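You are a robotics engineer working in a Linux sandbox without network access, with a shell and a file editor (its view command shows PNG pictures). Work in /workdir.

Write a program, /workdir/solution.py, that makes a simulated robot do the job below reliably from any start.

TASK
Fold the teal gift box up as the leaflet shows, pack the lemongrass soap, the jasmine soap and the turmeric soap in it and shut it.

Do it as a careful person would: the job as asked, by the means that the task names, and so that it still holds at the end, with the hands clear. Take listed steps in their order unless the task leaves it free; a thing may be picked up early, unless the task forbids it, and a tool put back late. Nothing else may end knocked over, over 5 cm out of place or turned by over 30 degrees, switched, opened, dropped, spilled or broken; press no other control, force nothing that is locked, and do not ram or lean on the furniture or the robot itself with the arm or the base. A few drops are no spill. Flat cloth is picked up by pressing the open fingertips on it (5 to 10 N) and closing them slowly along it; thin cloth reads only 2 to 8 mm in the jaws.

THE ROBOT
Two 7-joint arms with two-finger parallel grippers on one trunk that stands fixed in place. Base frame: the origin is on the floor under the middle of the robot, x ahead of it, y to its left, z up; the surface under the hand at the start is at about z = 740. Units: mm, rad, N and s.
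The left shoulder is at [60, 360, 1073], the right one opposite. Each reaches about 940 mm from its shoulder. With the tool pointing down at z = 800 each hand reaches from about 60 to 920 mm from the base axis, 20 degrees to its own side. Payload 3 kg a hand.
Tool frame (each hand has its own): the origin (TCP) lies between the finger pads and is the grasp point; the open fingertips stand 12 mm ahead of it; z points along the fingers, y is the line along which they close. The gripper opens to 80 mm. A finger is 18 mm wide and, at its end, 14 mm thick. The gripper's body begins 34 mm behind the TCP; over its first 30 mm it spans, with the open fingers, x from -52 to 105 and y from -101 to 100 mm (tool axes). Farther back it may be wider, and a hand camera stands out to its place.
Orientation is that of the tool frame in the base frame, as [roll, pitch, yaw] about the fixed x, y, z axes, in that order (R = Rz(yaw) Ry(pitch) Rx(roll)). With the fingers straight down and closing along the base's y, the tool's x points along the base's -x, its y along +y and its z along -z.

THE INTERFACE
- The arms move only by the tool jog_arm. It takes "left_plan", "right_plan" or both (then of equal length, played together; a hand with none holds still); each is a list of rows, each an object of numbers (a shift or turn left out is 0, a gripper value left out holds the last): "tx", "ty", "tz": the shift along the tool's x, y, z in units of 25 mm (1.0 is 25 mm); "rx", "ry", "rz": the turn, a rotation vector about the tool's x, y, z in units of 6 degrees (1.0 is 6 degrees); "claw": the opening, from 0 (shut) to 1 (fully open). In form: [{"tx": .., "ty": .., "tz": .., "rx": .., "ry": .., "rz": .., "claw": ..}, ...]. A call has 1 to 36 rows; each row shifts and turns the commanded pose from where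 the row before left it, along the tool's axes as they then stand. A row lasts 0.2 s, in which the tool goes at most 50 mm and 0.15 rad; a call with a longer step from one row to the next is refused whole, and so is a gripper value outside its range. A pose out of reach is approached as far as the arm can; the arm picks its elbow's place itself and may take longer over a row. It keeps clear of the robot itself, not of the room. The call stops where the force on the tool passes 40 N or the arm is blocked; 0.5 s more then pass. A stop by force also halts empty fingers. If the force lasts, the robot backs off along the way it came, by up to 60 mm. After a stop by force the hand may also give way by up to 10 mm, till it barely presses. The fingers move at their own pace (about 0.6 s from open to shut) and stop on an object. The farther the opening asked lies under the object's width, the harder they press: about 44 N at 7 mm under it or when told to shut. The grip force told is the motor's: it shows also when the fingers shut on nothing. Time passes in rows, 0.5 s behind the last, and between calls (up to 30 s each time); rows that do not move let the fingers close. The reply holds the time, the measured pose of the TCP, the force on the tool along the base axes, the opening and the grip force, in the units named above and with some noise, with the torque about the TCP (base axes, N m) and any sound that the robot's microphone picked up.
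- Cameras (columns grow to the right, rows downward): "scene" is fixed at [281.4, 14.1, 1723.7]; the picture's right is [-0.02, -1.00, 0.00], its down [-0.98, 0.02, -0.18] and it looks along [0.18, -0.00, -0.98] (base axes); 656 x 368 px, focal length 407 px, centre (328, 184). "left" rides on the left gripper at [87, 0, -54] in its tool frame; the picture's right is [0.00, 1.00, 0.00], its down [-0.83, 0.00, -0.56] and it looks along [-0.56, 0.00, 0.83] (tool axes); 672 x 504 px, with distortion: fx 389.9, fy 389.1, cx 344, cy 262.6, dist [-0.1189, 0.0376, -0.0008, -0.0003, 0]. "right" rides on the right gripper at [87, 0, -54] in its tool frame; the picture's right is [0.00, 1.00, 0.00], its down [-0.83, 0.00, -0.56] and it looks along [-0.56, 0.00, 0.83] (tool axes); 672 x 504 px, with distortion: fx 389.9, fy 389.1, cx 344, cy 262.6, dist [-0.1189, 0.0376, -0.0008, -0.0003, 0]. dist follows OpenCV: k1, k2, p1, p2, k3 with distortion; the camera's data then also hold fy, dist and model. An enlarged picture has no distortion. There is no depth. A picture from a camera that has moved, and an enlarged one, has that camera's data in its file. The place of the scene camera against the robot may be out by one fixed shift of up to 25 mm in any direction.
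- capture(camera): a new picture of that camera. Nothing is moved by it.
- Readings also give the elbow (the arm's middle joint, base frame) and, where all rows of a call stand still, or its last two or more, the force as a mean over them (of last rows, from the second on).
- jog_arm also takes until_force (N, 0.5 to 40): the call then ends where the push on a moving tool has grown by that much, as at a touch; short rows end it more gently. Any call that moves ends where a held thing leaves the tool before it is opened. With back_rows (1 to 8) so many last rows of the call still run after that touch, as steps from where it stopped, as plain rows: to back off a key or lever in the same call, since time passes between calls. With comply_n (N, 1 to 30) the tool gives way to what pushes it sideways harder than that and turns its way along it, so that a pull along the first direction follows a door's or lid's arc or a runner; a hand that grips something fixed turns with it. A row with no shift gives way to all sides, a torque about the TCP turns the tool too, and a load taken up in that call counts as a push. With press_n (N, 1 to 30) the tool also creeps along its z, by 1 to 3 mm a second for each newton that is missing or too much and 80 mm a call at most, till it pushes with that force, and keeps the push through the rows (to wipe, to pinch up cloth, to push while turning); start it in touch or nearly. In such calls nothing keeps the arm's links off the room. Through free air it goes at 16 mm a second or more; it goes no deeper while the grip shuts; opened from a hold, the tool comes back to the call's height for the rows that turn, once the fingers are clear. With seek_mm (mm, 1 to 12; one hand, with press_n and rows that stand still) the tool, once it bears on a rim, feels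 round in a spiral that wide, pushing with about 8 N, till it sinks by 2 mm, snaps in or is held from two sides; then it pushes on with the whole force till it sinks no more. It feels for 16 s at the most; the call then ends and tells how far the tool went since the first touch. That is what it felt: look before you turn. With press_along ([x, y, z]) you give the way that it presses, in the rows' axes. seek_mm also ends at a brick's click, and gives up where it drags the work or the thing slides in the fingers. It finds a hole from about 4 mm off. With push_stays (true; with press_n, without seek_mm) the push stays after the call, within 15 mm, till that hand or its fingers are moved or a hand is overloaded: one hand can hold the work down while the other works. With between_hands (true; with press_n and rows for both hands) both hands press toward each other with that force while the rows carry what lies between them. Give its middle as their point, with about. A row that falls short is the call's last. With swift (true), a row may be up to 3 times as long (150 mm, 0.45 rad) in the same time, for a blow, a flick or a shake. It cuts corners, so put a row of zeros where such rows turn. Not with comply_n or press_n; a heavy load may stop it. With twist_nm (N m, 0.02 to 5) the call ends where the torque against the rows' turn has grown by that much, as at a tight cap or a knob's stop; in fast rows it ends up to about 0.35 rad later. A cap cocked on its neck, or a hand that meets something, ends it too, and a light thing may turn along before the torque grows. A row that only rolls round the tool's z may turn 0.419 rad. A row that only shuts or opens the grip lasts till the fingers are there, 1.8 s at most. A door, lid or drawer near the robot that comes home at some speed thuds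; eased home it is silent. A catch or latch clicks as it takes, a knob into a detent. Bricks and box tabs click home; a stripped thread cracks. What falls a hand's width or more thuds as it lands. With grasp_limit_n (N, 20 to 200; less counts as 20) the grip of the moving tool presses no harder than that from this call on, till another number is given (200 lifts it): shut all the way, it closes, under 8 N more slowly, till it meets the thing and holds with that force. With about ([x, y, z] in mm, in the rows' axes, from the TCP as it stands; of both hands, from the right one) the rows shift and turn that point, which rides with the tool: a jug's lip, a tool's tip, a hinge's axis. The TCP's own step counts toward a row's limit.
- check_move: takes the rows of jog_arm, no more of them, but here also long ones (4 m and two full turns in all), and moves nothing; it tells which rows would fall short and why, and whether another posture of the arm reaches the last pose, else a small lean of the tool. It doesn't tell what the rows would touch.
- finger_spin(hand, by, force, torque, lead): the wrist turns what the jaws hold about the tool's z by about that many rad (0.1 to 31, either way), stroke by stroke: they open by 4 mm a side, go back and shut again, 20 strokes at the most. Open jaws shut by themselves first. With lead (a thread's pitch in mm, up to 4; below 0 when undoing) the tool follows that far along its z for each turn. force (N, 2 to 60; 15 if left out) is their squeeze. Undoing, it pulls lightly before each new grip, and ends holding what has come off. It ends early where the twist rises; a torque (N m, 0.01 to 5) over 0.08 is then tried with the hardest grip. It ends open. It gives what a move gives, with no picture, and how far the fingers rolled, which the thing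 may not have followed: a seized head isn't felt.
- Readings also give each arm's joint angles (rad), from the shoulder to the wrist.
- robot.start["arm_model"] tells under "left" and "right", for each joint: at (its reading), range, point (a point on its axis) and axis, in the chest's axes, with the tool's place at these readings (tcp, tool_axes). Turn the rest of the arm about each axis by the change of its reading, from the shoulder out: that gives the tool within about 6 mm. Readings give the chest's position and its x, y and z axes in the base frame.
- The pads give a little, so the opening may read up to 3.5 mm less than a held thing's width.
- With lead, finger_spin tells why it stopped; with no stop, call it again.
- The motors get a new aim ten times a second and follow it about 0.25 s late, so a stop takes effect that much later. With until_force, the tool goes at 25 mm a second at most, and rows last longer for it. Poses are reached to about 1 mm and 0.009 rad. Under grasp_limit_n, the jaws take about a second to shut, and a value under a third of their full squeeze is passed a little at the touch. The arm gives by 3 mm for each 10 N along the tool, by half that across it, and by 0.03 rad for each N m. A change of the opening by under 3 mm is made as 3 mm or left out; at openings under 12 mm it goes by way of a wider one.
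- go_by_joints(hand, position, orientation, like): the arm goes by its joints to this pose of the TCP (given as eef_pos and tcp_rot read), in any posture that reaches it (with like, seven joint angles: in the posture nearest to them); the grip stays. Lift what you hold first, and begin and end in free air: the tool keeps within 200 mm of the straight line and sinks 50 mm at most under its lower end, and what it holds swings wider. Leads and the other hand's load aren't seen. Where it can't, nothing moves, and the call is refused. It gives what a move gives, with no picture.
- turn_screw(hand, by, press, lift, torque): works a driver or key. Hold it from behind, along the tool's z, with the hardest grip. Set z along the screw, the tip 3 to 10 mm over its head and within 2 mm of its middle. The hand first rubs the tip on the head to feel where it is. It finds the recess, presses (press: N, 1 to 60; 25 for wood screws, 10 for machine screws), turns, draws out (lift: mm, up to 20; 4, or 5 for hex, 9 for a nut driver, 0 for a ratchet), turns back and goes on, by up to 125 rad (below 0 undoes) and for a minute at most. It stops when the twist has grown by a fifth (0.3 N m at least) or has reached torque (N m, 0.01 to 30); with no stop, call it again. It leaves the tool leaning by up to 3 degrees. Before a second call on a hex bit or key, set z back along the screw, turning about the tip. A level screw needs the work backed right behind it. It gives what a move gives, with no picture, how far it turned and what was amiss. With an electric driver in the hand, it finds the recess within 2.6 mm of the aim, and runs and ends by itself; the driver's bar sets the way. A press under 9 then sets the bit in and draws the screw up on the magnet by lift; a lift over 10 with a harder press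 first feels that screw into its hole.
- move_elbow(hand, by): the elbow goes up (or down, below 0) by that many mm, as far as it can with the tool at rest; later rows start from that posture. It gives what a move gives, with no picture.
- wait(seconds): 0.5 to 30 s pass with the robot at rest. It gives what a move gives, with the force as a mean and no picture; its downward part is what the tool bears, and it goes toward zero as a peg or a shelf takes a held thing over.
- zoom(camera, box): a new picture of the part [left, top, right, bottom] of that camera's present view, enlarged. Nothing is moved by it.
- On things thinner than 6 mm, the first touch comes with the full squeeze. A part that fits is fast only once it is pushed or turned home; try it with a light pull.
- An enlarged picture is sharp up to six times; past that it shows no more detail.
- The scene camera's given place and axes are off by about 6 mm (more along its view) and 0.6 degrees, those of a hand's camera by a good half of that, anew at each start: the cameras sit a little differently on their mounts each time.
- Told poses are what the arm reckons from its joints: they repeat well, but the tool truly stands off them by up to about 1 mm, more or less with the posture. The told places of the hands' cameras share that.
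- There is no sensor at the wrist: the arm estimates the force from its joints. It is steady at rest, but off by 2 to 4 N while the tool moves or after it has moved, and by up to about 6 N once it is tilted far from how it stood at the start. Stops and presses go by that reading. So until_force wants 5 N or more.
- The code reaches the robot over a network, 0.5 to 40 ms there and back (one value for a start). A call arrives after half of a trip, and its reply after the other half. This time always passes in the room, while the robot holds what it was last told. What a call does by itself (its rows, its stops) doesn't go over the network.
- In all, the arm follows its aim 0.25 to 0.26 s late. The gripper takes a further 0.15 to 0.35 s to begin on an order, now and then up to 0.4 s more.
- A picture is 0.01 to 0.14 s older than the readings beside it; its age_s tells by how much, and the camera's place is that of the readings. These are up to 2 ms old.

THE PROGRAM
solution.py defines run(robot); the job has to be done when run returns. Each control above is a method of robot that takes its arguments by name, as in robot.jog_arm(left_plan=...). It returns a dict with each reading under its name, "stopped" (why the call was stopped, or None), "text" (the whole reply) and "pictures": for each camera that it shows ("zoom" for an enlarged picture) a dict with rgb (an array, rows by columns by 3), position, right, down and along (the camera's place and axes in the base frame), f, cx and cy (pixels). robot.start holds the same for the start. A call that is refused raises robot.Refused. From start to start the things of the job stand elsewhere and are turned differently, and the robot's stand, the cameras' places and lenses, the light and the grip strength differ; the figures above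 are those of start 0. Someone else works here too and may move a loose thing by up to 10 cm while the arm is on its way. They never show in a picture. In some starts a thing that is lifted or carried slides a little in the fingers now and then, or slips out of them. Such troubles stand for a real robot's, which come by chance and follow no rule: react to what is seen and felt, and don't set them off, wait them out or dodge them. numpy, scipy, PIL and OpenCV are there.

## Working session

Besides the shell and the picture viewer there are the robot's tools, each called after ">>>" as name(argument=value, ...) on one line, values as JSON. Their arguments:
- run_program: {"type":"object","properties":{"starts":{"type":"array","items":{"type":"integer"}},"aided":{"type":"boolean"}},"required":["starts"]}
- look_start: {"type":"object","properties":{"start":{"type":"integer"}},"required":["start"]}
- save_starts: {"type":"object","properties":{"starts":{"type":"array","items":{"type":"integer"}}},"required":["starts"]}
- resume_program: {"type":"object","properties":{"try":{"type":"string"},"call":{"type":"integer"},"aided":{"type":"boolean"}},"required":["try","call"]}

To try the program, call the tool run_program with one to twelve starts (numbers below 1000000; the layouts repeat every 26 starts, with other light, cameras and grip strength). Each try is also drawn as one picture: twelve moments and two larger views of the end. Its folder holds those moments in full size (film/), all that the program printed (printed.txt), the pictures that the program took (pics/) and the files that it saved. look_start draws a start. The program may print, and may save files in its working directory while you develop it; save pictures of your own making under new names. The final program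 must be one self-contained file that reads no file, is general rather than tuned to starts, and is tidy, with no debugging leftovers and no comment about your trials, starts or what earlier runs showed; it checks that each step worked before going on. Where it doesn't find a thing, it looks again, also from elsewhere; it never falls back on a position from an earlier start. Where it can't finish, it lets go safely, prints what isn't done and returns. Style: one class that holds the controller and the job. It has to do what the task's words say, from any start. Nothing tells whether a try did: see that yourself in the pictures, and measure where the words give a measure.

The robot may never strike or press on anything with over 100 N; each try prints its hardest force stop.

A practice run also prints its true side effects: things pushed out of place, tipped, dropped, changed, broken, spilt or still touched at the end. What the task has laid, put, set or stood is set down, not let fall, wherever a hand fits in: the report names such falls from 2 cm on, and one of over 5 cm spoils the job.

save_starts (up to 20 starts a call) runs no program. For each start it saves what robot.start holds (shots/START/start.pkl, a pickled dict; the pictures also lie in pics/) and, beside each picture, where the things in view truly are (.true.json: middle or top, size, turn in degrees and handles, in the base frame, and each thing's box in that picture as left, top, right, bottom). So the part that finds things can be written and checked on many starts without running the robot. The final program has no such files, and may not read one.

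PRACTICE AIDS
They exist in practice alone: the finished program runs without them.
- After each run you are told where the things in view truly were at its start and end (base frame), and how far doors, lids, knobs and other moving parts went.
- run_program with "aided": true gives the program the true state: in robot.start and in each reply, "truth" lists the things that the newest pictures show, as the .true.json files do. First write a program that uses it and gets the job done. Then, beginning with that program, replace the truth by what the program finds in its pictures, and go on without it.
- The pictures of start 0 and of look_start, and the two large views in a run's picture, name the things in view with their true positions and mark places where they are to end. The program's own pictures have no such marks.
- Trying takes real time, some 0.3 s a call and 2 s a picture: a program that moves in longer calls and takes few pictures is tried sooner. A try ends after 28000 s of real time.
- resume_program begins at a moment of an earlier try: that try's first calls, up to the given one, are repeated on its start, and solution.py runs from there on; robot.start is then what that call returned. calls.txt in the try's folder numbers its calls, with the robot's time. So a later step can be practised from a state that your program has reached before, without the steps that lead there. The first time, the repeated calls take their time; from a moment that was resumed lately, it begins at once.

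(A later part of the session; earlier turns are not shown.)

```bash
cd /workdir && sed -n 1,420p src/job.py
```

```text
"""Fold the teal gift box, pack the three soaps into it and shut it.

Lengths are in mm and angles in degrees.  The box's frame has its origin under the middle
of the box's floor, u towards the lid, v to the left and z up from the table.  A hand's pose
is (x, y, z, azimuth, lean x, lean y): the middle of its fingertips, the direction in which
its camera stands out, and how far its wrist leans from the vertical.
"""
import re

import cv2
import numpy as np
from scipy.optimize import least_squares, minimize
from scipy.spatial.transform import Rotation

TABLE = 740.0
BOARD = 3.0             # thickness of the card
TIP = 12.4              # from the TCP to the fingertips
FINGER = 13.5           # thickness of a fingertip
SPRING = 3.1            # N for each mm that the arm is told to sink into something firm
SIDE = {"left": 1, "right": -1}
OTHER = {"left": "right", "right": "left"}
BASE = (0.0, 0.0, 0.0)  # the base frame as a place (x, y, yaw)
STILL = {}

# The flat blank.  Each panel has a parent and a convex outline whose first edge is its crease.
PANELS = {
    "floor": (None, [(-61.5, -96.5), (61.5, -96.5), (61.5, 96.5), (-61.5, 96.5)]),
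    "front wall": ("floor", [(-61.5, -98), (-61.5, 98), (-100.5, 98), (-100.5, -98)]),
    "wall top": ("front wall", [(-100.5, -93.5), (-100.5, 93.5), (-107.5, 93.5), (-107.5, -93.5)]),
    "inner wall": ("wall top", [(-107.5, -93.5), (-107.5, 93.5), (-144, 90.5), (-144, -90.5)]),
    "back wall": ("floor", [(61.5, -96.5), (61.5, 96.5), (100.5, 96.5), (100.5, -96.5)]),
    "lid": ("back wall", [(100.5, -92), (100.5, 92), (213.5, 92), (213.5, -92)]),
    "flap": ("lid", [(213.5, -86), (213.5, 86), (243, 75.5), (243, -75.5)]),
}
PAIRED_PANELS = {
    "{} side": ("floor", [(-58.5, 96.5), (58.5, 96.5), (58.5, 135.5), (-58.5, 135.5)]),
    "{} front ear": ("{} side", [(-58.2, 100), (-58.2, 133.5), (-87.7, 133.5), (-107.7, 124), (-107.7, 100)]),
    "{} back ear": ("{} side", [(58.2, 100), (58.2, 133.5), (85.2, 133.5), (105.2, 124), (105.2, 100)]),
    "{} wing": ("lid", [(108, 92), (208, 92), (195, 122.5), (142, 122.5), (130, 116.5), (120.5, 110),
                        (113, 103), (109, 97)]),
    "{} tab": ("inner wall", [(-144, 36), (-144, 69), (-147, 67.5), (-147, 37.5)]),
}
PANELS.update({name.format(hand): (parent.format(hand), [(u, sign * v) for u, v in outline])
               for hand, sign in SIDE.items() for name, (parent, outline) in PAIRED_PANELS.items()})
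MIDDLE = 48.0           # u of the flat blank's middle

# Kinds of pixel and their colours as (ln red/green, ln blue/green).
WOOD, TEAL, WHITE, GREEN, ORANGE, DARK, HIDDEN = range(7)
COLOURS = np.array([(0.36, -0.54), (-0.95, 0.0), (0.03, -0.07), (-0.8, -0.95), (0.62, -1.15)], np.float32)

# Each soap's colour and the v of its place in the box, in the order of packing.
SOAPS = {"lemongrass": (GREEN, 54.0), "jasmine": (WHITE, 0.0), "turmeric": (ORANGE, -54.0)}
SOAP_U = 3.0
SOAP_LENGTH, SOAP_WIDTH, SOAP_HEIGHT = 68.0, 44.0, 24.0

# Card springs back, so a crease is bent beyond its angle.  For each kind of panel: the angle
# that it should keep, how much less will do, and how far it is bent at first and at most.
CREASES = {"side": (86, 5, 159, 168), "ear": (86, 14, 146, 148), "wing": (95, 7, 165, 174),
           "flap": (54, 12, 112, 140), "wall": (47, 12, 92, 92)}
KEPT = 0.66             # the share of any further bending that a crease keeps

# The shapes in which the front wall and the lid come to rest, from flat to finished.
FRONT_STATES = [dict(zip(("front wall", "wall top", "inner wall"), angles)) for angles in (
    (0, 0, 0), (14, 0, 0), (30, 3, 2), (50, 20, 5), (50, 38, 12), (50, 55, 28), (40, 55, 45), (50, 55, 62), (90, 87, 92))]
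LID_STATES = [{"back wall": wall, "lid": lid, "flap": 88 if lid > 85 else 54}
              for wall in (40, 48, 56, 88) for lid in range(0, 97, 8)]

# The hand's outermost points: along its azimuth, across it, and over the fingertips.
HAND = np.array([(x, sign * y, z) for x, y, z in ((107, 15, 60), (19, 101, 46), (-19, 101, 46), (-53, 17, 55), (0, 54, 0))
                 for sign in (1, -1)])


def ray(angle):
    """The unit vector in a plane at this angle."""
    return np.array([np.cos(np.radians(angle)), np.sin(np.radians(angle))])


def wrap(angle, period=360):
    return (angle + period / 2) % period - period / 2


def turned(vector):
    """The rotation matrix of a rotation vector in degrees."""
    return Rotation.from_rotvec(np.radians(vector)).as_matrix()


def unit(vectors):
    return vectors / np.linalg.norm(vectors, axis=-1, keepdims=True)


def placed(place, points):
    """Points (u, v) of the frame at place (x, y, yaw), in the base frame."""
    return np.asarray(points, float) @ turned((0, 0, place[2]))[:2, :2].T + place[:2]


def within(place, points):
    """Points (x, y) of the base frame, in the frame at place."""
    return (np.asarray(points, float) - place[:2]) @ turned((0, 0, place[2]))[:2, :2]


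def attitude(pose):
    """The tool's axes at a pose."""
    return turned((-pose[5], pose[4], 0)) @ turned((0, 0, pose[3])) @ np.diag([1.0, -1.0, -1.0])


def on_lid(wall, lid, along, out=BOARD / 2):
    """The (u, z) of a point on the lid's outside, at these angles of the back wall and the lid."""
    return (61.5, BOARD / 2) + 39 * ray(wall) + along * ray(wall + lid) + out * ray(wall + lid - 90)


class GiftBoxJob:
    def __init__(self, robot):
        self.robot = robot
        self.troubles = (RuntimeError, robot.Refused)
        self.reading = robot.start
        self.arm_model = robot.start["arm_model"]
        self.aim = {hand: self.pose(hand) for hand in SIDE}
        self.mount = {hand: np.zeros(6) for hand in SIDE}     # each hand camera's shift and turn
        self.calibrated = False
        self.front_edge = None                                # x of the table's near edge
        self.far_edge = None                                  # (y, x) along the far end of the free table
        self.place = np.zeros(3)                              # the box's (x, y, yaw)
        self.angle = dict.fromkeys(PANELS, 0.0)
        self.creased = []                                     # the panels whose angles are followed
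        self.bend = {kind: crease[2] for kind, crease in CREASES.items()}
        self.clicks = 0
        self.soaps = {}                                       # each soap's (x, y, yaw)
        self.packed = []
        self.load = None                                      # the hand that holds a soap, and where it took it
        self.build_model()

    # ------------------------------------------------------------------ moving

    def pose(self, hand):
        """The hand's measured pose."""
        axes = Rotation.from_euler("xyz", self.reading[hand + "_tcp_rot"]).as_matrix()
        tip = np.array(self.reading[hand + "_eef_pos"]) + TIP * axes[:, 2] - (0, 0, TABLE)
        tilt = np.degrees(np.arccos(np.clip(-axes[2, 2], -1, 1)))
        lean = -tilt * axes[:2, 2] / max(np.hypot(*axes[:2, 2]), 1e-9)
        across = turned((lean[1], -lean[0], 0)) @ axes[:, 0]
        middle = 135 * SIDE[hand]
        return np.array([*tip, middle + wrap(np.degrees(np.arctan2(across[1], across[0])) - middle), *lean])

    def to(self, u, v, z, azimuth, lean=(0, 0), pace=35, claw=None, frame=None):
        """A step to a pose in the box's frame or in another, at so many mm a row."""
        frame = self.place if frame is None else frame
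        pose = np.array([*placed(frame, (u, v)), z, azimuth + frame[2], *placed((0, 0, frame[2]), lean)])
        return {"pose": pose, "pace": pace, "claw": claw}

    @staticmethod
    def shifted(step, by, **changes):
        """The step, shifted along the base's axes."""
        return {**step, "pose": step["pose"] + np.r_[by, 0, 0, 0], **changes}

    def spread(self, hand, steps):
        """Steps as one pose and opening for each row."""
        rows, last = [], self.aim[hand]
        for step in steps:
            pose = step.get("pose", last)
            change = pose - last
            turn = abs(change[3]) + np.hypot(*change[4:])
            count = int(np.ceil(max(1, np.linalg.norm(change[:3]) / step.get("pace", 35), turn / 8) - 1e-6))
            rows += [{"pose": last + change * (i + 1) / count, "claw": step.get("claw")} for i in range(count)]
            last = pose
        return rows

    def plan(self, hand, rows):
        """Rows of poses as jog_arm takes them; the hand's aim follows."""
        plan = []
        for row in rows:
            before, after = attitude(self.aim[hand]), attitude(row["pose"])
            shift = row["pose"][:3] - self.aim[hand][:3] - TIP * (after[:, 2] - before[:, 2])
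            turn = np.degrees(Rotation.from_matrix(before.T @ after).as_rotvec())
            values = zip(("tx", "ty", "tz", "rx", "ry", "rz"), [*(before.T @ shift / 25), *(turn / 6)])
            plan.append({key: float(value) for key, value in values if abs(value) > 1e-7})
            if row["claw"] is not None:
                plan[-1]["claw"] = row["claw"] / 80
            self.aim[hand] = row["pose"]
        return plan

    def move(self, steps, may_stop=False, **options):
        """Play the steps of one hand or of both together.

        A stop is an error unless may_stop is set; then its reason is returned.
        """
        while any(steps.values()):
            rows = {hand: self.spread(hand, path) for hand, path in steps.items()}
            count = min(36, max(map(len, rows.values())))
            plans = {hand + "_plan": (self.plan(hand, path[:count]) + [{}] * count)[:count]
                     for hand, path in rows.items()}
            self.reading = self.robot.jog_arm(**plans, **options)
            self.clicks += "".join(re.findall(r"heard:.*", self.reading["text"])).count("click")
            stop = self.reading["stopped"] or ("out of reach" in self.reading["text"] and "a pose is out of reach")
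            if stop:
                self.aim.update({hand: self.pose(hand) for hand in rows})
                if may_stop:
                    return stop
                if "held thing" not in stop:
                    raise RuntimeError(stop)
                count = int(re.search(r"row (\d+)", stop).group(1)) - 1
            steps = {hand: path[count:] for hand, path in rows.items()}
        return None

    def go(self, hand, *steps, **options):
        return self.move({hand: steps}, **options)

    def pause(self, seconds):
        self.reading = self.robot.wait(seconds=seconds)

    def ascent(self, hand, height, pace=25):
        """Steps that take the hand straight up, gently at first."""
        here = {"pose": self.aim[hand]}
        climb = height - here["pose"][2]
        return [self.shifted(here, (0, 0, min(climb, 12)), pace=4), self.shifted(here, (0, 0, climb), pace=pace)] * int(climb > 1)

    def rise(self, hand, height, pace=25):
        self.go(hand, *self.ascent(hand, height, pace))

    def approach(self, hand, step, height=110):
        """Bring the hand over a step's pose at a safe height, then down to it."""
        climb = max(height - step["pose"][2], 0)
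        self.go(hand, *self.ascent(hand, step["pose"][2] + climb), self.shifted(step, (0, 0, climb), pace=35))
        if np.linalg.norm((self.aim[hand] - self.pose(hand))[:3]) > 3:
            self.pause(0.5)
            self.aim[hand] = self.pose(hand)
        if climb:
            self.go(hand, self.shifted(step, (0, 0, min(climb, 40)), pace=25), {**step, "pace": 10})

    def land(self, hand, step, force):
        """Set the fingertips slowly on a surface, which they touch at the step's pose, and press."""
        for _ in range(3):
            path = [self.shifted(step, (0, 0, z), pace=pace)
                    for z, pace in ((7, 10), (3, 2), (-1.2, 0.6), (-max(force / SPRING, 1.2), 1.5))]
            stop = self.go(hand, *path, STILL, STILL, may_stop=True)
            if self.pose(hand)[2] > step["pose"][2] + 8:
                break
            if not stop:
                return self.pose(hand)[2]
        raise RuntimeError(f"the {hand} hand finds no footing")

    def arm_shape(self, hand, joints):
        """The TCP, the tool's axes and the elbow's outward swing at these joint angles."""
        model = self.arm_model[hand]
        axes, origin, points = np.eye(3), np.array(self.reading["chest position"], float), []
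        for point, axis, at, joint in zip(np.array(model["point"]), np.array(model["axis"]), model["at"], joints):
            points.append(axes @ point + origin)
            turn = turned(unit(axis) * np.degrees(joint - at))
            origin, axes = origin + axes @ (point - turn @ point), axes @ turn
        reach, elbow = unit(points[4] - points[0]), points[3] - points[0]
        up = unit((0, 0, 1) - reach * reach[2])
        swing = np.degrees(np.arctan2(SIDE[hand] * elbow @ np.cross(up, reach), elbow @ up))
        return axes @ model["tcp"] + origin, axes @ np.array(model["tool_axes"]).T, swing

    def set_elbow(self, hand, y):
        """Turn the elbow for work at y: outwards near the middle, to keep the forearms apart; up near the walls."""
        joints, swing = self.reading[hand + "_joint angles"], np.interp(SIDE[hand] * y, (220, 330), (50, 0))
        if abs(self.arm_shape(hand, joints)[2] - swing) < 18:
            return
        axes = attitude(self.aim[hand])
        tcp = self.aim[hand][:3] + (0, 0, TABLE) - TIP * axes[:, 2]

        def miss(trial):
            position, tool, now = self.arm_shape(hand, trial)
            return np.r_[position - tcp, 200 * Rotation.from_matrix(tool @ axes.T).as_rotvec(), 0.3 * (now - swing)]

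        low, high = np.array(self.arm_model[hand]["range"]).T + [[0.1], [-0.1]]
        seed = np.r_[np.array([-0.4, 0.9, 1.0, 0, -1.3, 0]) * swing / 50 + (0, 0, 0, 2.3, 0, 0.8), joints[6]]
        like = least_squares(miss, np.clip(seed, low + 0.01, high - 0.01), bounds=(low, high)).x
        try:
            self.reading = self.robot.go_by_joints(hand=hand, position=tcp.tolist(), like=like.tolist(),
                                                   orientation=Rotation.from_matrix(axes).as_euler("xyz").tolist())
        except self.robot.Refused:
            return
        if self.reading["stopped"]:
            self.aim[hand] = self.pose(hand)
            raise RuntimeError(self.reading["stopped"])

    def stand_by(self, out=130):
        """Take both hands to where they wait, high beside the box, with their cameras on it."""
        frame = (*self.place[:2], 0)
        for hand in sorted(SIDE, key=lambda hand: -self.aim[hand][2]):
            self.approach(hand, self.to(30, SIDE[hand] * out, 180, SIDE[hand] * 90, claw=80, frame=frame))
            self.set_elbow(hand, self.aim[hand][1])

    def stand_back(self, x, ys):
        """Take the hands high up to these ys, where their cameras overlook the table."""
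        self.move({hand: self.ascent(hand, 250, 35) for hand in ys})
        for hand, y in ys.items():
            if abs(y) > 220:
                self.set_elbow(hand, y)
        self.move({hand: [self.to(x, y, 400, SIDE[hand] * 90, (0, -SIDE[hand] * 15), claw=80, frame=BASE)]
                   for hand, y in ys.items()})

    def let_go(self):
        """Put back a soap that is still held, open the fingers and lift both hands clear."""
        for hand in SIDE:
            self.aim[hand] = self.pose(hand)
        if self.load and self.holds(self.load[0]):
            hand, origin = self.load
            self.rise(hand, 61)
            self.go(hand, self.shifted(origin, (0, 0, 61 - origin["pose"][2]), pace=20), may_stop=True)
            self.lower(hand, origin)
        self.load = None
        for hand in sorted(SIDE, key=lambda hand: -self.aim[hand][2]):
            for _ in range(3):
                here, width = {"pose": self.aim[hand]}, self.reading[hand + "_grip_width"]
                steps = [self.shifted(here, (0, 0, z), pace=pace, claw=min(80, width + more))
                         for z, pace, more in ((0, 4, 8), (8, 4, 16), (18, 4, 36), (max(20, 180 - here["pose"][2]), 10, 80))]
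                if not self.go(hand, *steps, may_stop=True):
                    break

    # ------------------------------------------------------------------ pictures

    def look(self, hand):
        """A picture from a hand's camera, with the kind of each pixel and its amount of teal."""
        view = dict(self.robot.capture(camera=hand)["pictures"][hand], hand=hand)
        self.sort_pixels(view, self.pose(hand), self.reading[hand + "_grip_width"])
        return view

    def sort_pixels(self, view, pose, opening):
        image = cv2.GaussianBlur(view["rgb"].astype(np.float32), (0, 0), 0.8)
        colour = np.log((image[..., ::2] + 3) / (image[..., 1:2] + 3))
        kind = ((colour[..., None, :] - COLOURS) ** 2).sum(-1).argmin(-1).astype(np.uint8)
        # The lamp's gloss pales a colour but leaves the differences of its parts.
        light = image.sum(-1)
        red, green, blue = np.moveaxis(image, -1, 0) / np.median(np.r_[(image[..., 0] - image[..., 2])[kind == WOOD], 75])
        kind[(kind == WHITE) & (red - blue > 0.55)] = WOOD
        kind[(kind == WHITE) & (np.minimum(green - red, green - blue) > 0.2)] = GREEN
        kind[(kind == WHITE) & (blue - red > 0.35)] = TEAL
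        kind[(kind == WOOD) & (red - blue > 1.5)] = ORANGE
        kind[(light < 45) | ((kind == WHITE) & (light < 0.75 * np.median(light)))] = DARK
        for sign in SIDE.values():
            corners = np.array([(x, sign * (opening / 2 + y), z) for x in (-9.5, 9.5)
                                for y, z in ((-1, 0), (14, 0), (-1, -20), (27, -28), (6, -48), (29, -48))])
            hull = cv2.convexHull(self.project(view, pose[:3] + corners @ attitude(pose).T).astype(np.int32))
            cv2.fillConvexPoly(kind, hull, HIDDEN)
        view.update(kind=kind, teal=image @ np.float32([-0.55, 0.5, 0.5]))

    def camera(self, view, mount=None):
        """The camera's place over the table and its axes, corrected for how it sits on the hand."""
        mount = self.mount[view["hand"]] if mount is None else mount
        axes = np.column_stack([view["right"], view["down"], view["along"]])
        return view["position"] - np.array([0, 0, TABLE]) + axes @ mount[:3], axes @ turned(mount[3:])

    def project(self, view, points):
        """The pixels at which points (x, y, z over the table) appear."""
        eye, axes = self.camera(view)
        seen = (points - eye) @ axes
        x, y = np.clip(np.moveaxis(seen[..., :2] / np.maximum(seen[..., 2:], 1), -1, 0), -3, 3)
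        k1, k2, p1, p2, k3 = view.get("dist", (0,) * 5)
        r2 = x * x + y * y
        bulge = 1 + r2 * (k1 + r2 * (k2 + r2 * k3))
        x, y = x * bulge + 2 * p1 * x * y + p2 * (r2 + 2 * x * x), y * bulge + 2 * p2 * x * y + p1 * (r2 + 2 * y * y)
        pixels = np.stack([view["f"] * x + view["cx"], view.get("fy", view["f"]) * y + view["cy"]], -1)
        return (pixels - 0.5).astype(np.float32)

    def kinds_at(self, view, points):
        return cv2.remap(view["kind"], self.project(view, points), None, cv2.INTER_NEAREST, borderValue=HIDDEN)

    def chart(self, views, height):
        """The kinds of pixel on a level plane, each from the nearest view that shows it, and the plane's grid."""
        grid = np.stack(np.meshgrid(np.arange(120, 1040, 4.0), np.arange(-620, 621, 4.0), height, indexing="ij"), -1)[:, :, 0]
        kinds = np.array([self.kinds_at(view, grid) for view in views])
        away = np.array([np.linalg.norm(grid - self.camera(view)[0], axis=-1) for view in views])
        return np.take_along_axis(kinds, (away + 1e4 * (kinds == HIDDEN)).argmin(0)[None], 0)[0], grid

    def overlap(self, views, worths, shapes):
        """The worth of all pixels that some convex shapes cover, and their number."""
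        total = area = 0.0
        for view, worth in zip(views, worths):
            canvas = np.zeros(worth.shape, np.uint8)
            for corners in shapes:
                hull = cv2.convexHull(np.round(16 * self.project(view, corners)).astype(np.int32))
                cv2.fillConvexPoly(canvas, hull, 1, shift=4)
            covered = cv2.countNonZero(canvas)
            total += cv2.mean(worth, canvas)[0] * covered
            area += covered
        return total, area

    def match(self, views, worth, shapes_at, seeds, stride):
        """The place near one of the seeds at which a shape's outline best covers its colours, and how well."""
        worths = [cv2.GaussianBlur(np.float32(worth)[view["kind"]], (0, 0), 1.5) for view in views]

        def cost(place):
            return -self.overlap(views, worths, shapes_at(place))[0]

        fits = [minimize(cost, seed, method="Nelder-Mead", options={
            "initial_simplex": seed + np.vstack([np.zeros(3), stride * np.eye(3)]), "xatol": 0.3, "fatol": 20})
            for seed in sorted(np.array(seeds, float), key=cost)[:4]]
        best = min(fits, key=lambda fit: fit.fun).x
        total, area = self.overlap(views, worths, shapes_at(best))
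        return np.array([*best[:2], wrap(best[2])]), total / max(area, 1)

    # ------------------------------------------------------------------ the box's model

    def build_model(self):
        """Each panel's crease, corners and faces, and points along all edges."""
        self.hinge, self.corners, self.faces = {}, {}, {}
        owners, points, tangents, inwards = [], [], [], []
        for index, (name, (_, outline)) in enumerate(PANELS.items()):
            flat = np.array([(u, v, 0.0) for u, v in outline])
            spans = np.roll(flat, -1, 0) - flat
            normals = unit(np.cross(spans, (0, 0, 1)))
            normals *= np.sign(normals[0] @ (flat[0] - flat.mean(0)))
            creases = [np.array(other[:2]) for key, (parent, other) in PANELS.items() if name in (key, parent)]
            folded = [any(np.abs((ends - start[:2]) @ normal[:2]).max() < 0.6
                          and np.linalg.norm(ends[1] - ends[0]) > 0.6 * np.linalg.norm(span) for ends in creases)
                      for start, span, normal in zip(flat, spans, normals)]
            self.hinge[name] = flat[0] + (0, 0, BOARD / 2), np.cross((0, 0, 1), normals[0])
            self.corners[name] = np.vstack([flat, flat + (0, 0, BOARD)])
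            self.faces[name] = (np.vstack([normals, (0, 0, -1), (0, 0, 1)]),
                                np.r_[(normals * flat).sum(1), 0, BOARD], np.r_[folded, True, True])
            for start, span, normal in zip(flat, spans, normals):
                count = max(1, int(np.linalg.norm(span) / 5))
                for share in (np.arange(count) + 0.5) / count:
                    for z in (0, BOARD):
                        owners.append(index)
                        points.append(start + share * span + (0, 0, z))
                        tangents.append(unit(span))
                        inwards.append(-normal)
```

```bash
cd /workdir && sed -n 420,800p src/job.py
```

```text
                        inwards.append(-normal)
        self.edge_points = tuple(map(np.array, (owners, points, tangents, inwards)))

    def panel_poses(self, place, angle):
        """The axes and origin of each panel, as two arrays."""
        poses = {None: (turned((0, 0, place[2])), np.array([*place[:2], 0]))}
        for name, (parent, _) in PANELS.items():
            (axes, origin), (point, axis) = poses[parent], self.hinge[name]
            turn = turned(axis * angle[name])
            poses[name] = axes @ turn, origin + axes @ (point - turn @ point)
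        return tuple(np.array([poses[name][part] for name in PANELS]) for part in (0, 1))

    def box_shapes(self, place):
        return [corners @ axes.T + origin
                for corners, axes, origin in zip(self.corners.values(), *self.panel_poses(place, self.angle))]

    def cast(self, poses, eye, targets):
        """For rays from the eye to targets: how much of the way they meet the box, and whether it is teal there."""
        nearest, teal = np.full(len(targets), np.inf), np.zeros(len(targets), bool)
        for (normals, levels, printed), axes, origin in zip(self.faces.values(), *poses):
            slope = (targets - eye) @ axes @ normals.T + 1e-9
            way = (levels - normals @ ((eye - origin) @ axes)) / slope
            entries = np.where(slope < 0, way, 0)
            entry = entries.max(1)
            hit = entry < np.minimum(np.where(slope > 0, way, np.inf).min(1), nearest)
            nearest[hit], teal[hit] = entry[hit], printed[entries.argmax(1)[hit]]
        return nearest, teal

    def find_edges(self, view, place, angle, reach, only="floor"):
        """Where the picture shows the edges at which the model's teal ends.

        Gives the edge points that should be in view, how far off each was found (in mm or, from afar, in pixels;
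        nan if not within reach), the plane through the camera in which it lies, and whether it runs along u.
        """
        poses = self.panel_poses(place, angle)
        owners, points, tangents, inwards = self.edge_points
        family = [only]
        for name, (parent, _) in PANELS.items():
            family += [name] * (parent in family)
        chosen = np.flatnonzero(np.isin(list(PANELS), family)[owners])
        points, tangents, inwards = (np.einsum("nij,nj->ni", poses[0][owners[chosen]], vectors[chosen])
                                     for vectors in (points, tangents, inwards))
        points += poses[1][owners[chosen]]
        eye, axes = self.camera(view)
        depth = np.linalg.norm(points - eye, axis=1)
        pixel = depth / view["f"]
        out = unit(np.cross(points - eye, tangents))
        out *= np.where((out * inwards).sum(1) > 0, -1, 1)[:, None]
        keep = self.kinds_at(view, (points - 2.5 * pixel[:, None] * out)[None])[0] != HIDDEN
        for offset in (-1, 1, -2.5, 2.5):
            way, teal = self.cast(poses, eye, (points + offset * pixel[:, None] * out)[keep])
            keep[keep] = ~teal if offset > 0 else teal & (np.abs(way - 1) * depth[keep] < 8)
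        if not keep.any():
            return chosen[keep], np.zeros(0), np.zeros((0, 3)), np.zeros(0, bool)
        chosen, points, tangents, out, pixel = (part[keep] for part in (chosen, points, tangents, out, pixel))

        offsets = np.maximum(reach, 3 * pixel)[:, None] * np.linspace(-1, 1, 61)

        def across(pixels):
            return points[:, None] + (offsets + pixels * pixel[:, None])[..., None] * out[:, None]

        inner, before, after, outer = (cv2.remap(view["teal"], self.project(view, across(pixels)), None, cv2.INTER_LINEAR)
                                       for pixels in (-2, -0.7, 0.7, 2))
        inside, outside = self.kinds_at(view, across(-2)), self.kinds_at(view, across(2))
        fall = before - after
        peak = (fall >= np.roll(fall, 1, 1)) & (fall > np.roll(fall, -1, 1))
        peak &= (inside == TEAL) & (outside != HIDDEN) & (outer < 0.55 * inner) & (fall > 0.25 * (inner - outer))
        peak[:, [0, -1]] = False
        best = np.where(peak, np.abs(offsets), np.inf).argmin(1)
        miss = np.where(peak.any(1), offsets[np.arange(len(best)), best], np.nan)
        planes = unit(np.cross(points + np.nan_to_num(miss)[:, None] * out - eye, tangents)) @ axes
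        telling = peak.any(1) | (np.isin(inside[:, 30], (TEAL, WOOD)) & np.isin(outside[:, 30], (TEAL, WOOD)))
        lengthwise = np.abs(tangents[:, :2] @ ray(place[2])) > 0.7
        return tuple(part[telling] for part in (chosen, miss / np.maximum(pixel, 1), planes, lengthwise))

    def fit_box(self, views, reaches=(7, 4, 2.5)):
        """Fit the box's place and creases to pictures, at first the cameras' mounts too; tells whether they agree."""
        calibrate = not self.calibrated
        free = list(self.creased)
        values = start = np.r_[self.place, [self.angle[name] for name in free]]
        slack = np.r_[[30.0] * 3, [3.0] * len(free)]
        before = self.mount
        if calibrate:
            values, start = np.r_[start, self.mount["left"], self.mount["right"]], np.r_[start, np.zeros(12)]
            slack = np.r_[slack, ([3.5] * 3 + [0.35] * 3) * 2]
            reaches = (14, 9, *reaches)

        def unpack(values):
            mounts = dict(zip(SIDE, values[-12:].reshape(2, 6))) if calibrate else self.mount
            return values[:3], {**self.angle, **dict(zip(free, values[3:]))}, mounts

        def errors(values, found, scale):
            place, angle, mounts = unpack(values)
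            axes, origins = self.panel_poses(place, angle)
            parts = [(values - start) / slack]
            for view, (chosen, planes) in zip(views, found):
                owners = self.edge_points[0][chosen]
                points = np.einsum("nij,nj->ni", axes[owners], self.edge_points[1][chosen]) + origins[owners]
                eye, camera = self.camera(view, mounts[view["hand"]])
                miss = (((points - eye) @ camera) * planes).sum(1)
                parts.append(scale * np.sign(miss) * np.sqrt(np.log1p((miss / scale) ** 2)))
            return np.concatenate(parts)

        for reach in reaches:
            edges = [self.find_edges(view, *unpack(values)[:2], reach) for view in views]
            found = [(chosen[np.isfinite(miss)], planes[np.isfinite(miss)]) for chosen, miss, planes, _ in edges]
            values = least_squares(errors, values, args=(found, reach / 3), max_nfev=15).x
            self.mount = unpack(values)[2]
        place, angle, _ = unpack(values)
        edges = [self.find_edges(view, place, angle, 3) for view in views]
        miss, lengthwise = (np.concatenate([edge[part] for edge in edges]) for part in (1, 3))
        close = np.abs(np.nan_to_num(miss, nan=9)) < 2
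        self.agreement = [(close[group].sum(), group.sum()) for group in (lengthwise, ~lengthwise)]
        share = 0.82 if calibrate else 0.55
        if any(close[group].sum() < max(10, share * group.sum()) for group in (lengthwise, ~lengthwise)):
            self.mount = before
            return False
        self.place, self.angle = np.array([*place[:2], wrap(place[2])]), angle
        return True

    def read_creases(self, views, states):
        """Adopt that one of several states, each some panels' angles, which best agrees with the pictures."""
        def agreement(state):
            misses = [self.find_edges(view, self.place, {**self.angle, **state}, 4, next(iter(state)))[1] for view in views]
            return (np.exp(-(np.nan_to_num(np.concatenate(misses), nan=9) / 2) ** 2) - 0.35).sum()

        self.angle.update(max(states, key=agreement))
        self.creased += [name for name in states[0] if name not in self.creased]

    # ------------------------------------------------------------------ finding things

    def overview(self, x=550, outs=(380, 200)):
        views = []
        for out in outs:
            self.stand_back(x, {hand: sign * out for hand, sign in SIDE.items()})
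            views += [self.look(hand) for hand in SIDE]
        return views

    def find_table(self, views):
        """The table's near edge, and how far it is free before the leaflet or the wall."""
        kinds, grid = self.chart(views, 0)
        xs, ys = grid[:, 0, 0], grid[0, :, 1]
        middle = kinds[:, np.abs(ys) < 400]
        rows = np.isin(middle, (WOOD, TEAL)).sum(1) > 0.6 * np.maximum((middle != HIDDEN).sum(1), 20)
        self.front_edge = xs[np.convolve(rows, np.ones(10), "valid").argmax()]
        wood = cv2.morphologyEx(np.uint8(kinds == WOOD), cv2.MORPH_OPEN, np.ones((2, 2)))
        wood_beyond = cv2.dilate(wood, np.ones((30, 1)), anchor=(0, 0))
        white = cv2.morphologyEx(np.uint8(kinds == WHITE), cv2.MORPH_OPEN, np.ones((3, 3)))
        blocked = (white > wood_beyond) & (xs > self.front_edge + 400)[:, None]
        blocked[-1] = True
        self.far_edge = ys, cv2.medianBlur(np.float32(xs[blocked.argmax(0)])[None], 5)[0]

    def room(self, y, spread):
        """The x up to which the table is free between y - spread and y + spread."""
        ys, xs = self.far_edge
        return xs[np.abs(ys - np.clip(y, ys[0], ys[-1])) <= spread].min()

    def find_box(self, views):
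        """Look for the box anywhere on the table."""
        kinds, grid = self.chart(views, BOARD)
        teal = np.uint8((kinds == TEAL) & (grid[..., 0] < self.far_edge[1]))
        count, labels, stats, _ = cv2.connectedComponentsWithStats(cv2.morphologyEx(teal, cv2.MORPH_CLOSE, np.ones((3, 3))))
        if count < 2:
            return False
        middle = grid[labels == 1 + stats[1:, cv2.CC_STAT_AREA].argmax()].mean(0)[:2]
        corners = np.vstack(self.box_shapes(BASE))[:, :2]
        offset = (corners.min(0) + corners.max(0)) / 2
        seeds = [(*(middle - placed((0, 0, yaw), offset)), yaw) for yaw in range(0, 360, 15)]
        worth = np.zeros(7)
        worth[[TEAL, WOOD, WHITE]] = 1, -1, -0.7
        place, share = self.match(views, worth, self.box_shapes, seeds, 12)
        if share < 0.4:
            return False
        self.place = place
        return self.fit_box(views, reaches=(12, 7, 4))

    def measure(self, views, states=()):
        """Find the box where it was or else anywhere, in one of these states; tells whether it was found."""
        place, angle = self.place, dict(self.angle)
        guesses = [{}, *states[::len(states) // 4 + 1]]
        for find, guess in [(self.fit_box, {})] + [(self.find_box, guess) for guess in guesses]:
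            self.angle.update(guess)
            found = find(views)
            if states:
                self.read_creases(views, states)
                found = self.fit_box(views)
            if found:
                return True
            self.place, self.angle = place, dict(angle)
        return False

    def confirm(self):
        """Make sure, just before touching it, that the box is still where it was."""
        if not self.fit_box([self.look(hand) for hand in SIDE]):
            raise RuntimeError("the box has moved")

    def survey(self, states=()):
        """Find the box and the loose soaps from high up, and from other places if one does not show."""
        for x in (550, 430, 660):
            views = self.overview(x)
            if not self.creased:
                self.find_table(views)
            if not self.measure(views, states):
                missing = "the box"
                continue
            missing = " and ".join(f"the {name} soap" for name in self.loose() if not self.find_soap(views, name))
            if not missing:
                return
        raise RuntimeError(f"{missing} cannot be found")

    def calibrate(self):
        """Learn how the cameras sit on the hands from several views of the flat blank."""
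        for x in (550, 430, 660):
            views = self.overview(x)
            self.find_table(views)
            if not self.find_box(views):
                continue
            frame = (*placed(self.place, (MIDDLE, 0)), 0)
            for hand, sign in SIDE.items():
                self.stand_back(500, {OTHER[hand]: -sign * max(380, 330 - sign * frame[1])})
                for azimuth, lean, distance in ((90, -20, 330), (10, -12, 280), (90, 5, 230), (170, 0, 280)):
                    step = self.to(0, 0, 0, sign * azimuth, lean * ray(sign * azimuth), claw=80, frame=frame)
                    eye = np.array([87, 0, -54 - TIP]) + distance * np.array([-0.56, 0, 0.83])
                    self.go(hand, self.shifted(step, -attitude(step["pose"]) @ eye))
                    views.append(self.look(hand))
            if self.fit_box(views):
                self.calibrated = True
                return
        raise RuntimeError("the flat box cannot be found")

    @staticmethod
    def soap_shape(place, floor):
        corners = np.array([(u, v) for u in (-0.5, 0.5) for v in (-0.5, 0.5)]) * (SOAP_LENGTH - 1, SOAP_WIDTH - 1)
        return [np.array([(*corner, z) for corner in placed(place, corners) for z in (floor, floor + SOAP_HEIGHT)])]

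    def find_soap(self, views, name, near=None):
        """Look for a soap, anywhere or near a point; tells whether it was found."""
        colour = SOAPS[name][0]
        kinds, grid = self.chart(views, 18)
        own = np.float32(kinds == colour)
        score = cv2.blur(own, (13, 13))
        if colour == WHITE:
            score -= cv2.blur(np.float32(np.isin(kinds, (GREEN, ORANGE))), (11, 11)) + 1.5 * cv2.blur(own, (37, 37))
        ys, xs = self.far_edge
        score[(grid[..., 0] < self.front_edge) | (grid[..., 0] > xs - 15)] = 0
        if near is not None:
            score[np.linalg.norm(grid[..., :2] - near, axis=-1) > 130] = 0
        if score.max() < 0.2:
            return False
        middle = grid.reshape(-1, 3)[score.argmax(), :2]
        worth = np.array([-1, -1, 0.7, -1, -1, 0, 0])
        worth[colour] = 1
        floor = BOARD if self.in_tray(middle) else 0
        seeds = [(*middle, yaw) for yaw in range(0, 180, 20)]
        place, share = self.match(views, worth, lambda place: self.soap_shape(place, floor), seeds, 6)
        if share < 0.35:
            return False
        self.soaps[name] = place
        return True

    def in_tray(self, point):
        return bool(self.creased) and bool((np.abs(within(self.place, point)) < (58, 95)).all())

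    def loose(self):
        return [name for name in SOAPS if name not in self.packed]

    def cluttered(self, views):
        """Whether a soap lies where the hands work."""
        kinds, grid = self.chart(views, 18)
        soap = cv2.blur(np.float32(np.isin(kinds, (WHITE, GREEN, ORANGE))), (9, 9)) > 0.75
        u, v = np.abs(within(self.place, grid[soap, :2])).T
        x = grid[soap, 0]
        return bool(((v < 170) & ((u > 70) | (v > 105)) & (x > self.front_edge + 30) & (x < self.room(0, 200) - 20)).any())

    # ------------------------------------------------------------------ moving soaps

    def holds(self, hand):
        return self.reading[hand + "_grip_width"] > 15 and self.reading[hand + "_grasp_force"] > 5

    def choose_grip(self, hand, place, spans):
        """The azimuth at which to take a soap across one of these spans, clear of the leaflet."""
        def merit(grip):
            points = placed((*place[:2], grip[0]), HAND[:, :2])
            clearance = min(self.room(y, 12) + 0.4 * z - x for (x, y), z in zip(points, HAND[:, 2]))
            return min(clearance, 25) - 5 * spans.index(grip[1]) - 0.02 * abs(grip[0] - SIDE[hand] * 90)

        grips = [(place[2] + turn, span) for span in spans for turn in range(90 * (span == SOAP_LENGTH) - 360, 361, 180)]
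        return max((grip for grip in grips if abs(grip[0] - SIDE[hand] * 90) < 105), key=merit)

    def grasp(self, name, spans, height):
        """Take a soap across one of these spans, with the fingertips so high over its base; gives the hand."""
        for _ in range(4):
            before = self.soaps[name]
            hand = "left" if before[1] > 0 else "right"
            azimuth, span = self.choose_grip(hand, before, spans)
            self.rise(hand, 150)
            self.set_elbow(hand, SIDE[hand] * 330)
            self.approach(hand, self.to(*before[:2], 100, azimuth, claw=80, frame=BASE), height=130)
            if not self.find_soap([self.look(hand)], name, before[:2]):
                raise RuntimeError(f"the {name} soap is gone")
            place = self.soaps[name]
            turn = wrap(place[2] - before[2], 180)
            if np.linalg.norm((place - before)[:2]) < 12 and abs(turn) < 12:
                break
        else:
            raise RuntimeError(f"the {name} soap does not lie still")
        floor, opening = (BOARD, 75) if self.in_tray(place[:2]) else (0, 80)
        step = self.to(*place[:2], floor + height, azimuth + turn, pace=5, claw=opening, frame=BASE)
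        self.go(hand, self.shifted(step, (0, 0, 38 - height), pace=15))
        self.go(hand, step, until_force=10)
        self.go(hand, {"claw": 0}, STILL, STILL, grasp_limit_n=30)
        if abs(self.reading[hand + "_grip_width"] - span) > 6:
            raise RuntimeError(f"the {name} soap is not in the fingers")
        self.load = hand, {**step, "claw": None}
        return hand

    def carry(self, hand, *steps):
        if self.go(hand, *steps, may_stop=True) or not self.holds(hand):
            raise RuntimeError("a soap has slipped or met something")

    def lower(self, hand, step):
        """Lower a soap to a step's pose, or till it bears on something; gives the height that is left."""
        self.go(hand, self.shifted(step, (0, 0, 5), pace=5), self.shifted(step, (0, 0, -0.7), pace=1), STILL,
                until_force=10, may_stop=True)
        return self.pose(hand)[2] - step["pose"][2]

    def put(self, hand, step, opening):
        """Set the soap that the hand holds down at a step's pose."""
        if self.lower(hand, step) > 8:
            raise RuntimeError("a soap does not go down to its place")
        self.go(hand, {"claw": opening}, STILL, grasp_limit_n=200)
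        self.load = None
        self.rise(hand, 50, pace=6)
        self.rise(hand, 130)

    def park(self, name):
        """Move a soap to the nearest spot where it is in nobody's way."""
        hand = self.grasp(name, (SOAP_WIDTH, SOAP_LENGTH), 6)
        (x, y, z, azimuth), sign = self.aim[hand][:4], SIDE[hand]
        others = [self.soaps[other][:2] for other in self.loose() if other != name]
        last = self.room(0, 500) - 165
        spots = sorted(((u, sign * v) for u in np.arange(last, max(self.front_edge + 70, 290), -20) for v in range(280, 501, 20)),
                       key=lambda spot: np.hypot(spot[0] - x, spot[1] - y))
        spot = next((spot for spot in spots if all(np.linalg.norm(other - spot) > 120 for other in others)
                     and not self.in_the_way(spot, margin=20)), None)
        if spot is None:
            raise RuntimeError(f"there is no room for the {name} soap")

        def at(x, y, lift, pace=25):
            return self.to(x, y, z + lift, azimuth, pace=pace, frame=BASE)

        self.carry(hand, at(x, y, 32, 10), at(min(x, spot[0]), y, 32), at(*spot, 32))
        self.put(hand, at(*spot, 6 - z), 80)
        self.soaps[name][:2] = spot

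    # ------------------------------------------------------------------ moving the box

    def station(self):
        """The x at which the box is worked on: all on the table, with room for the hands before the leaflet."""
        if self.locked():
            return max(self.front_edge + 80, min(480, self.room(0, 110) - 353))
        return min(self.room(0, 110) - 275, max(480, self.front_edge + 182))

    def next_place(self, place, stride, swing):
        """Where to slide the box next on its way to the station, or None if it is there.

        A box that is far off is first drawn back from the leaflet, then centred, then turned.
        """
        if abs(place[0] - self.station()) < 9 and abs(place[1]) < 20 and abs(place[2]) < 4:
            return None
        here = np.array([*placed(place, (MIDDLE, 0)), place[2]])
        goal = np.array([self.station() + MIDDLE, 0, 0])
        if abs(here[1]) > 60 or abs(here[2]) > 10:
            goal[0] = min(goal[0], self.room(0, 240) - 240)
            if here[0] > goal[0] + 20:
                goal[1:] = here[1:]
            elif abs(here[1]) > 40:
                goal[2] = here[2]
        way = goal - here
        goal = here + way / max(1, np.hypot(*way[:2]) / stride, abs(way[2]) / swing)
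        return np.array([*placed(goal, (-MIDDLE, 0)), goal[2]])
```

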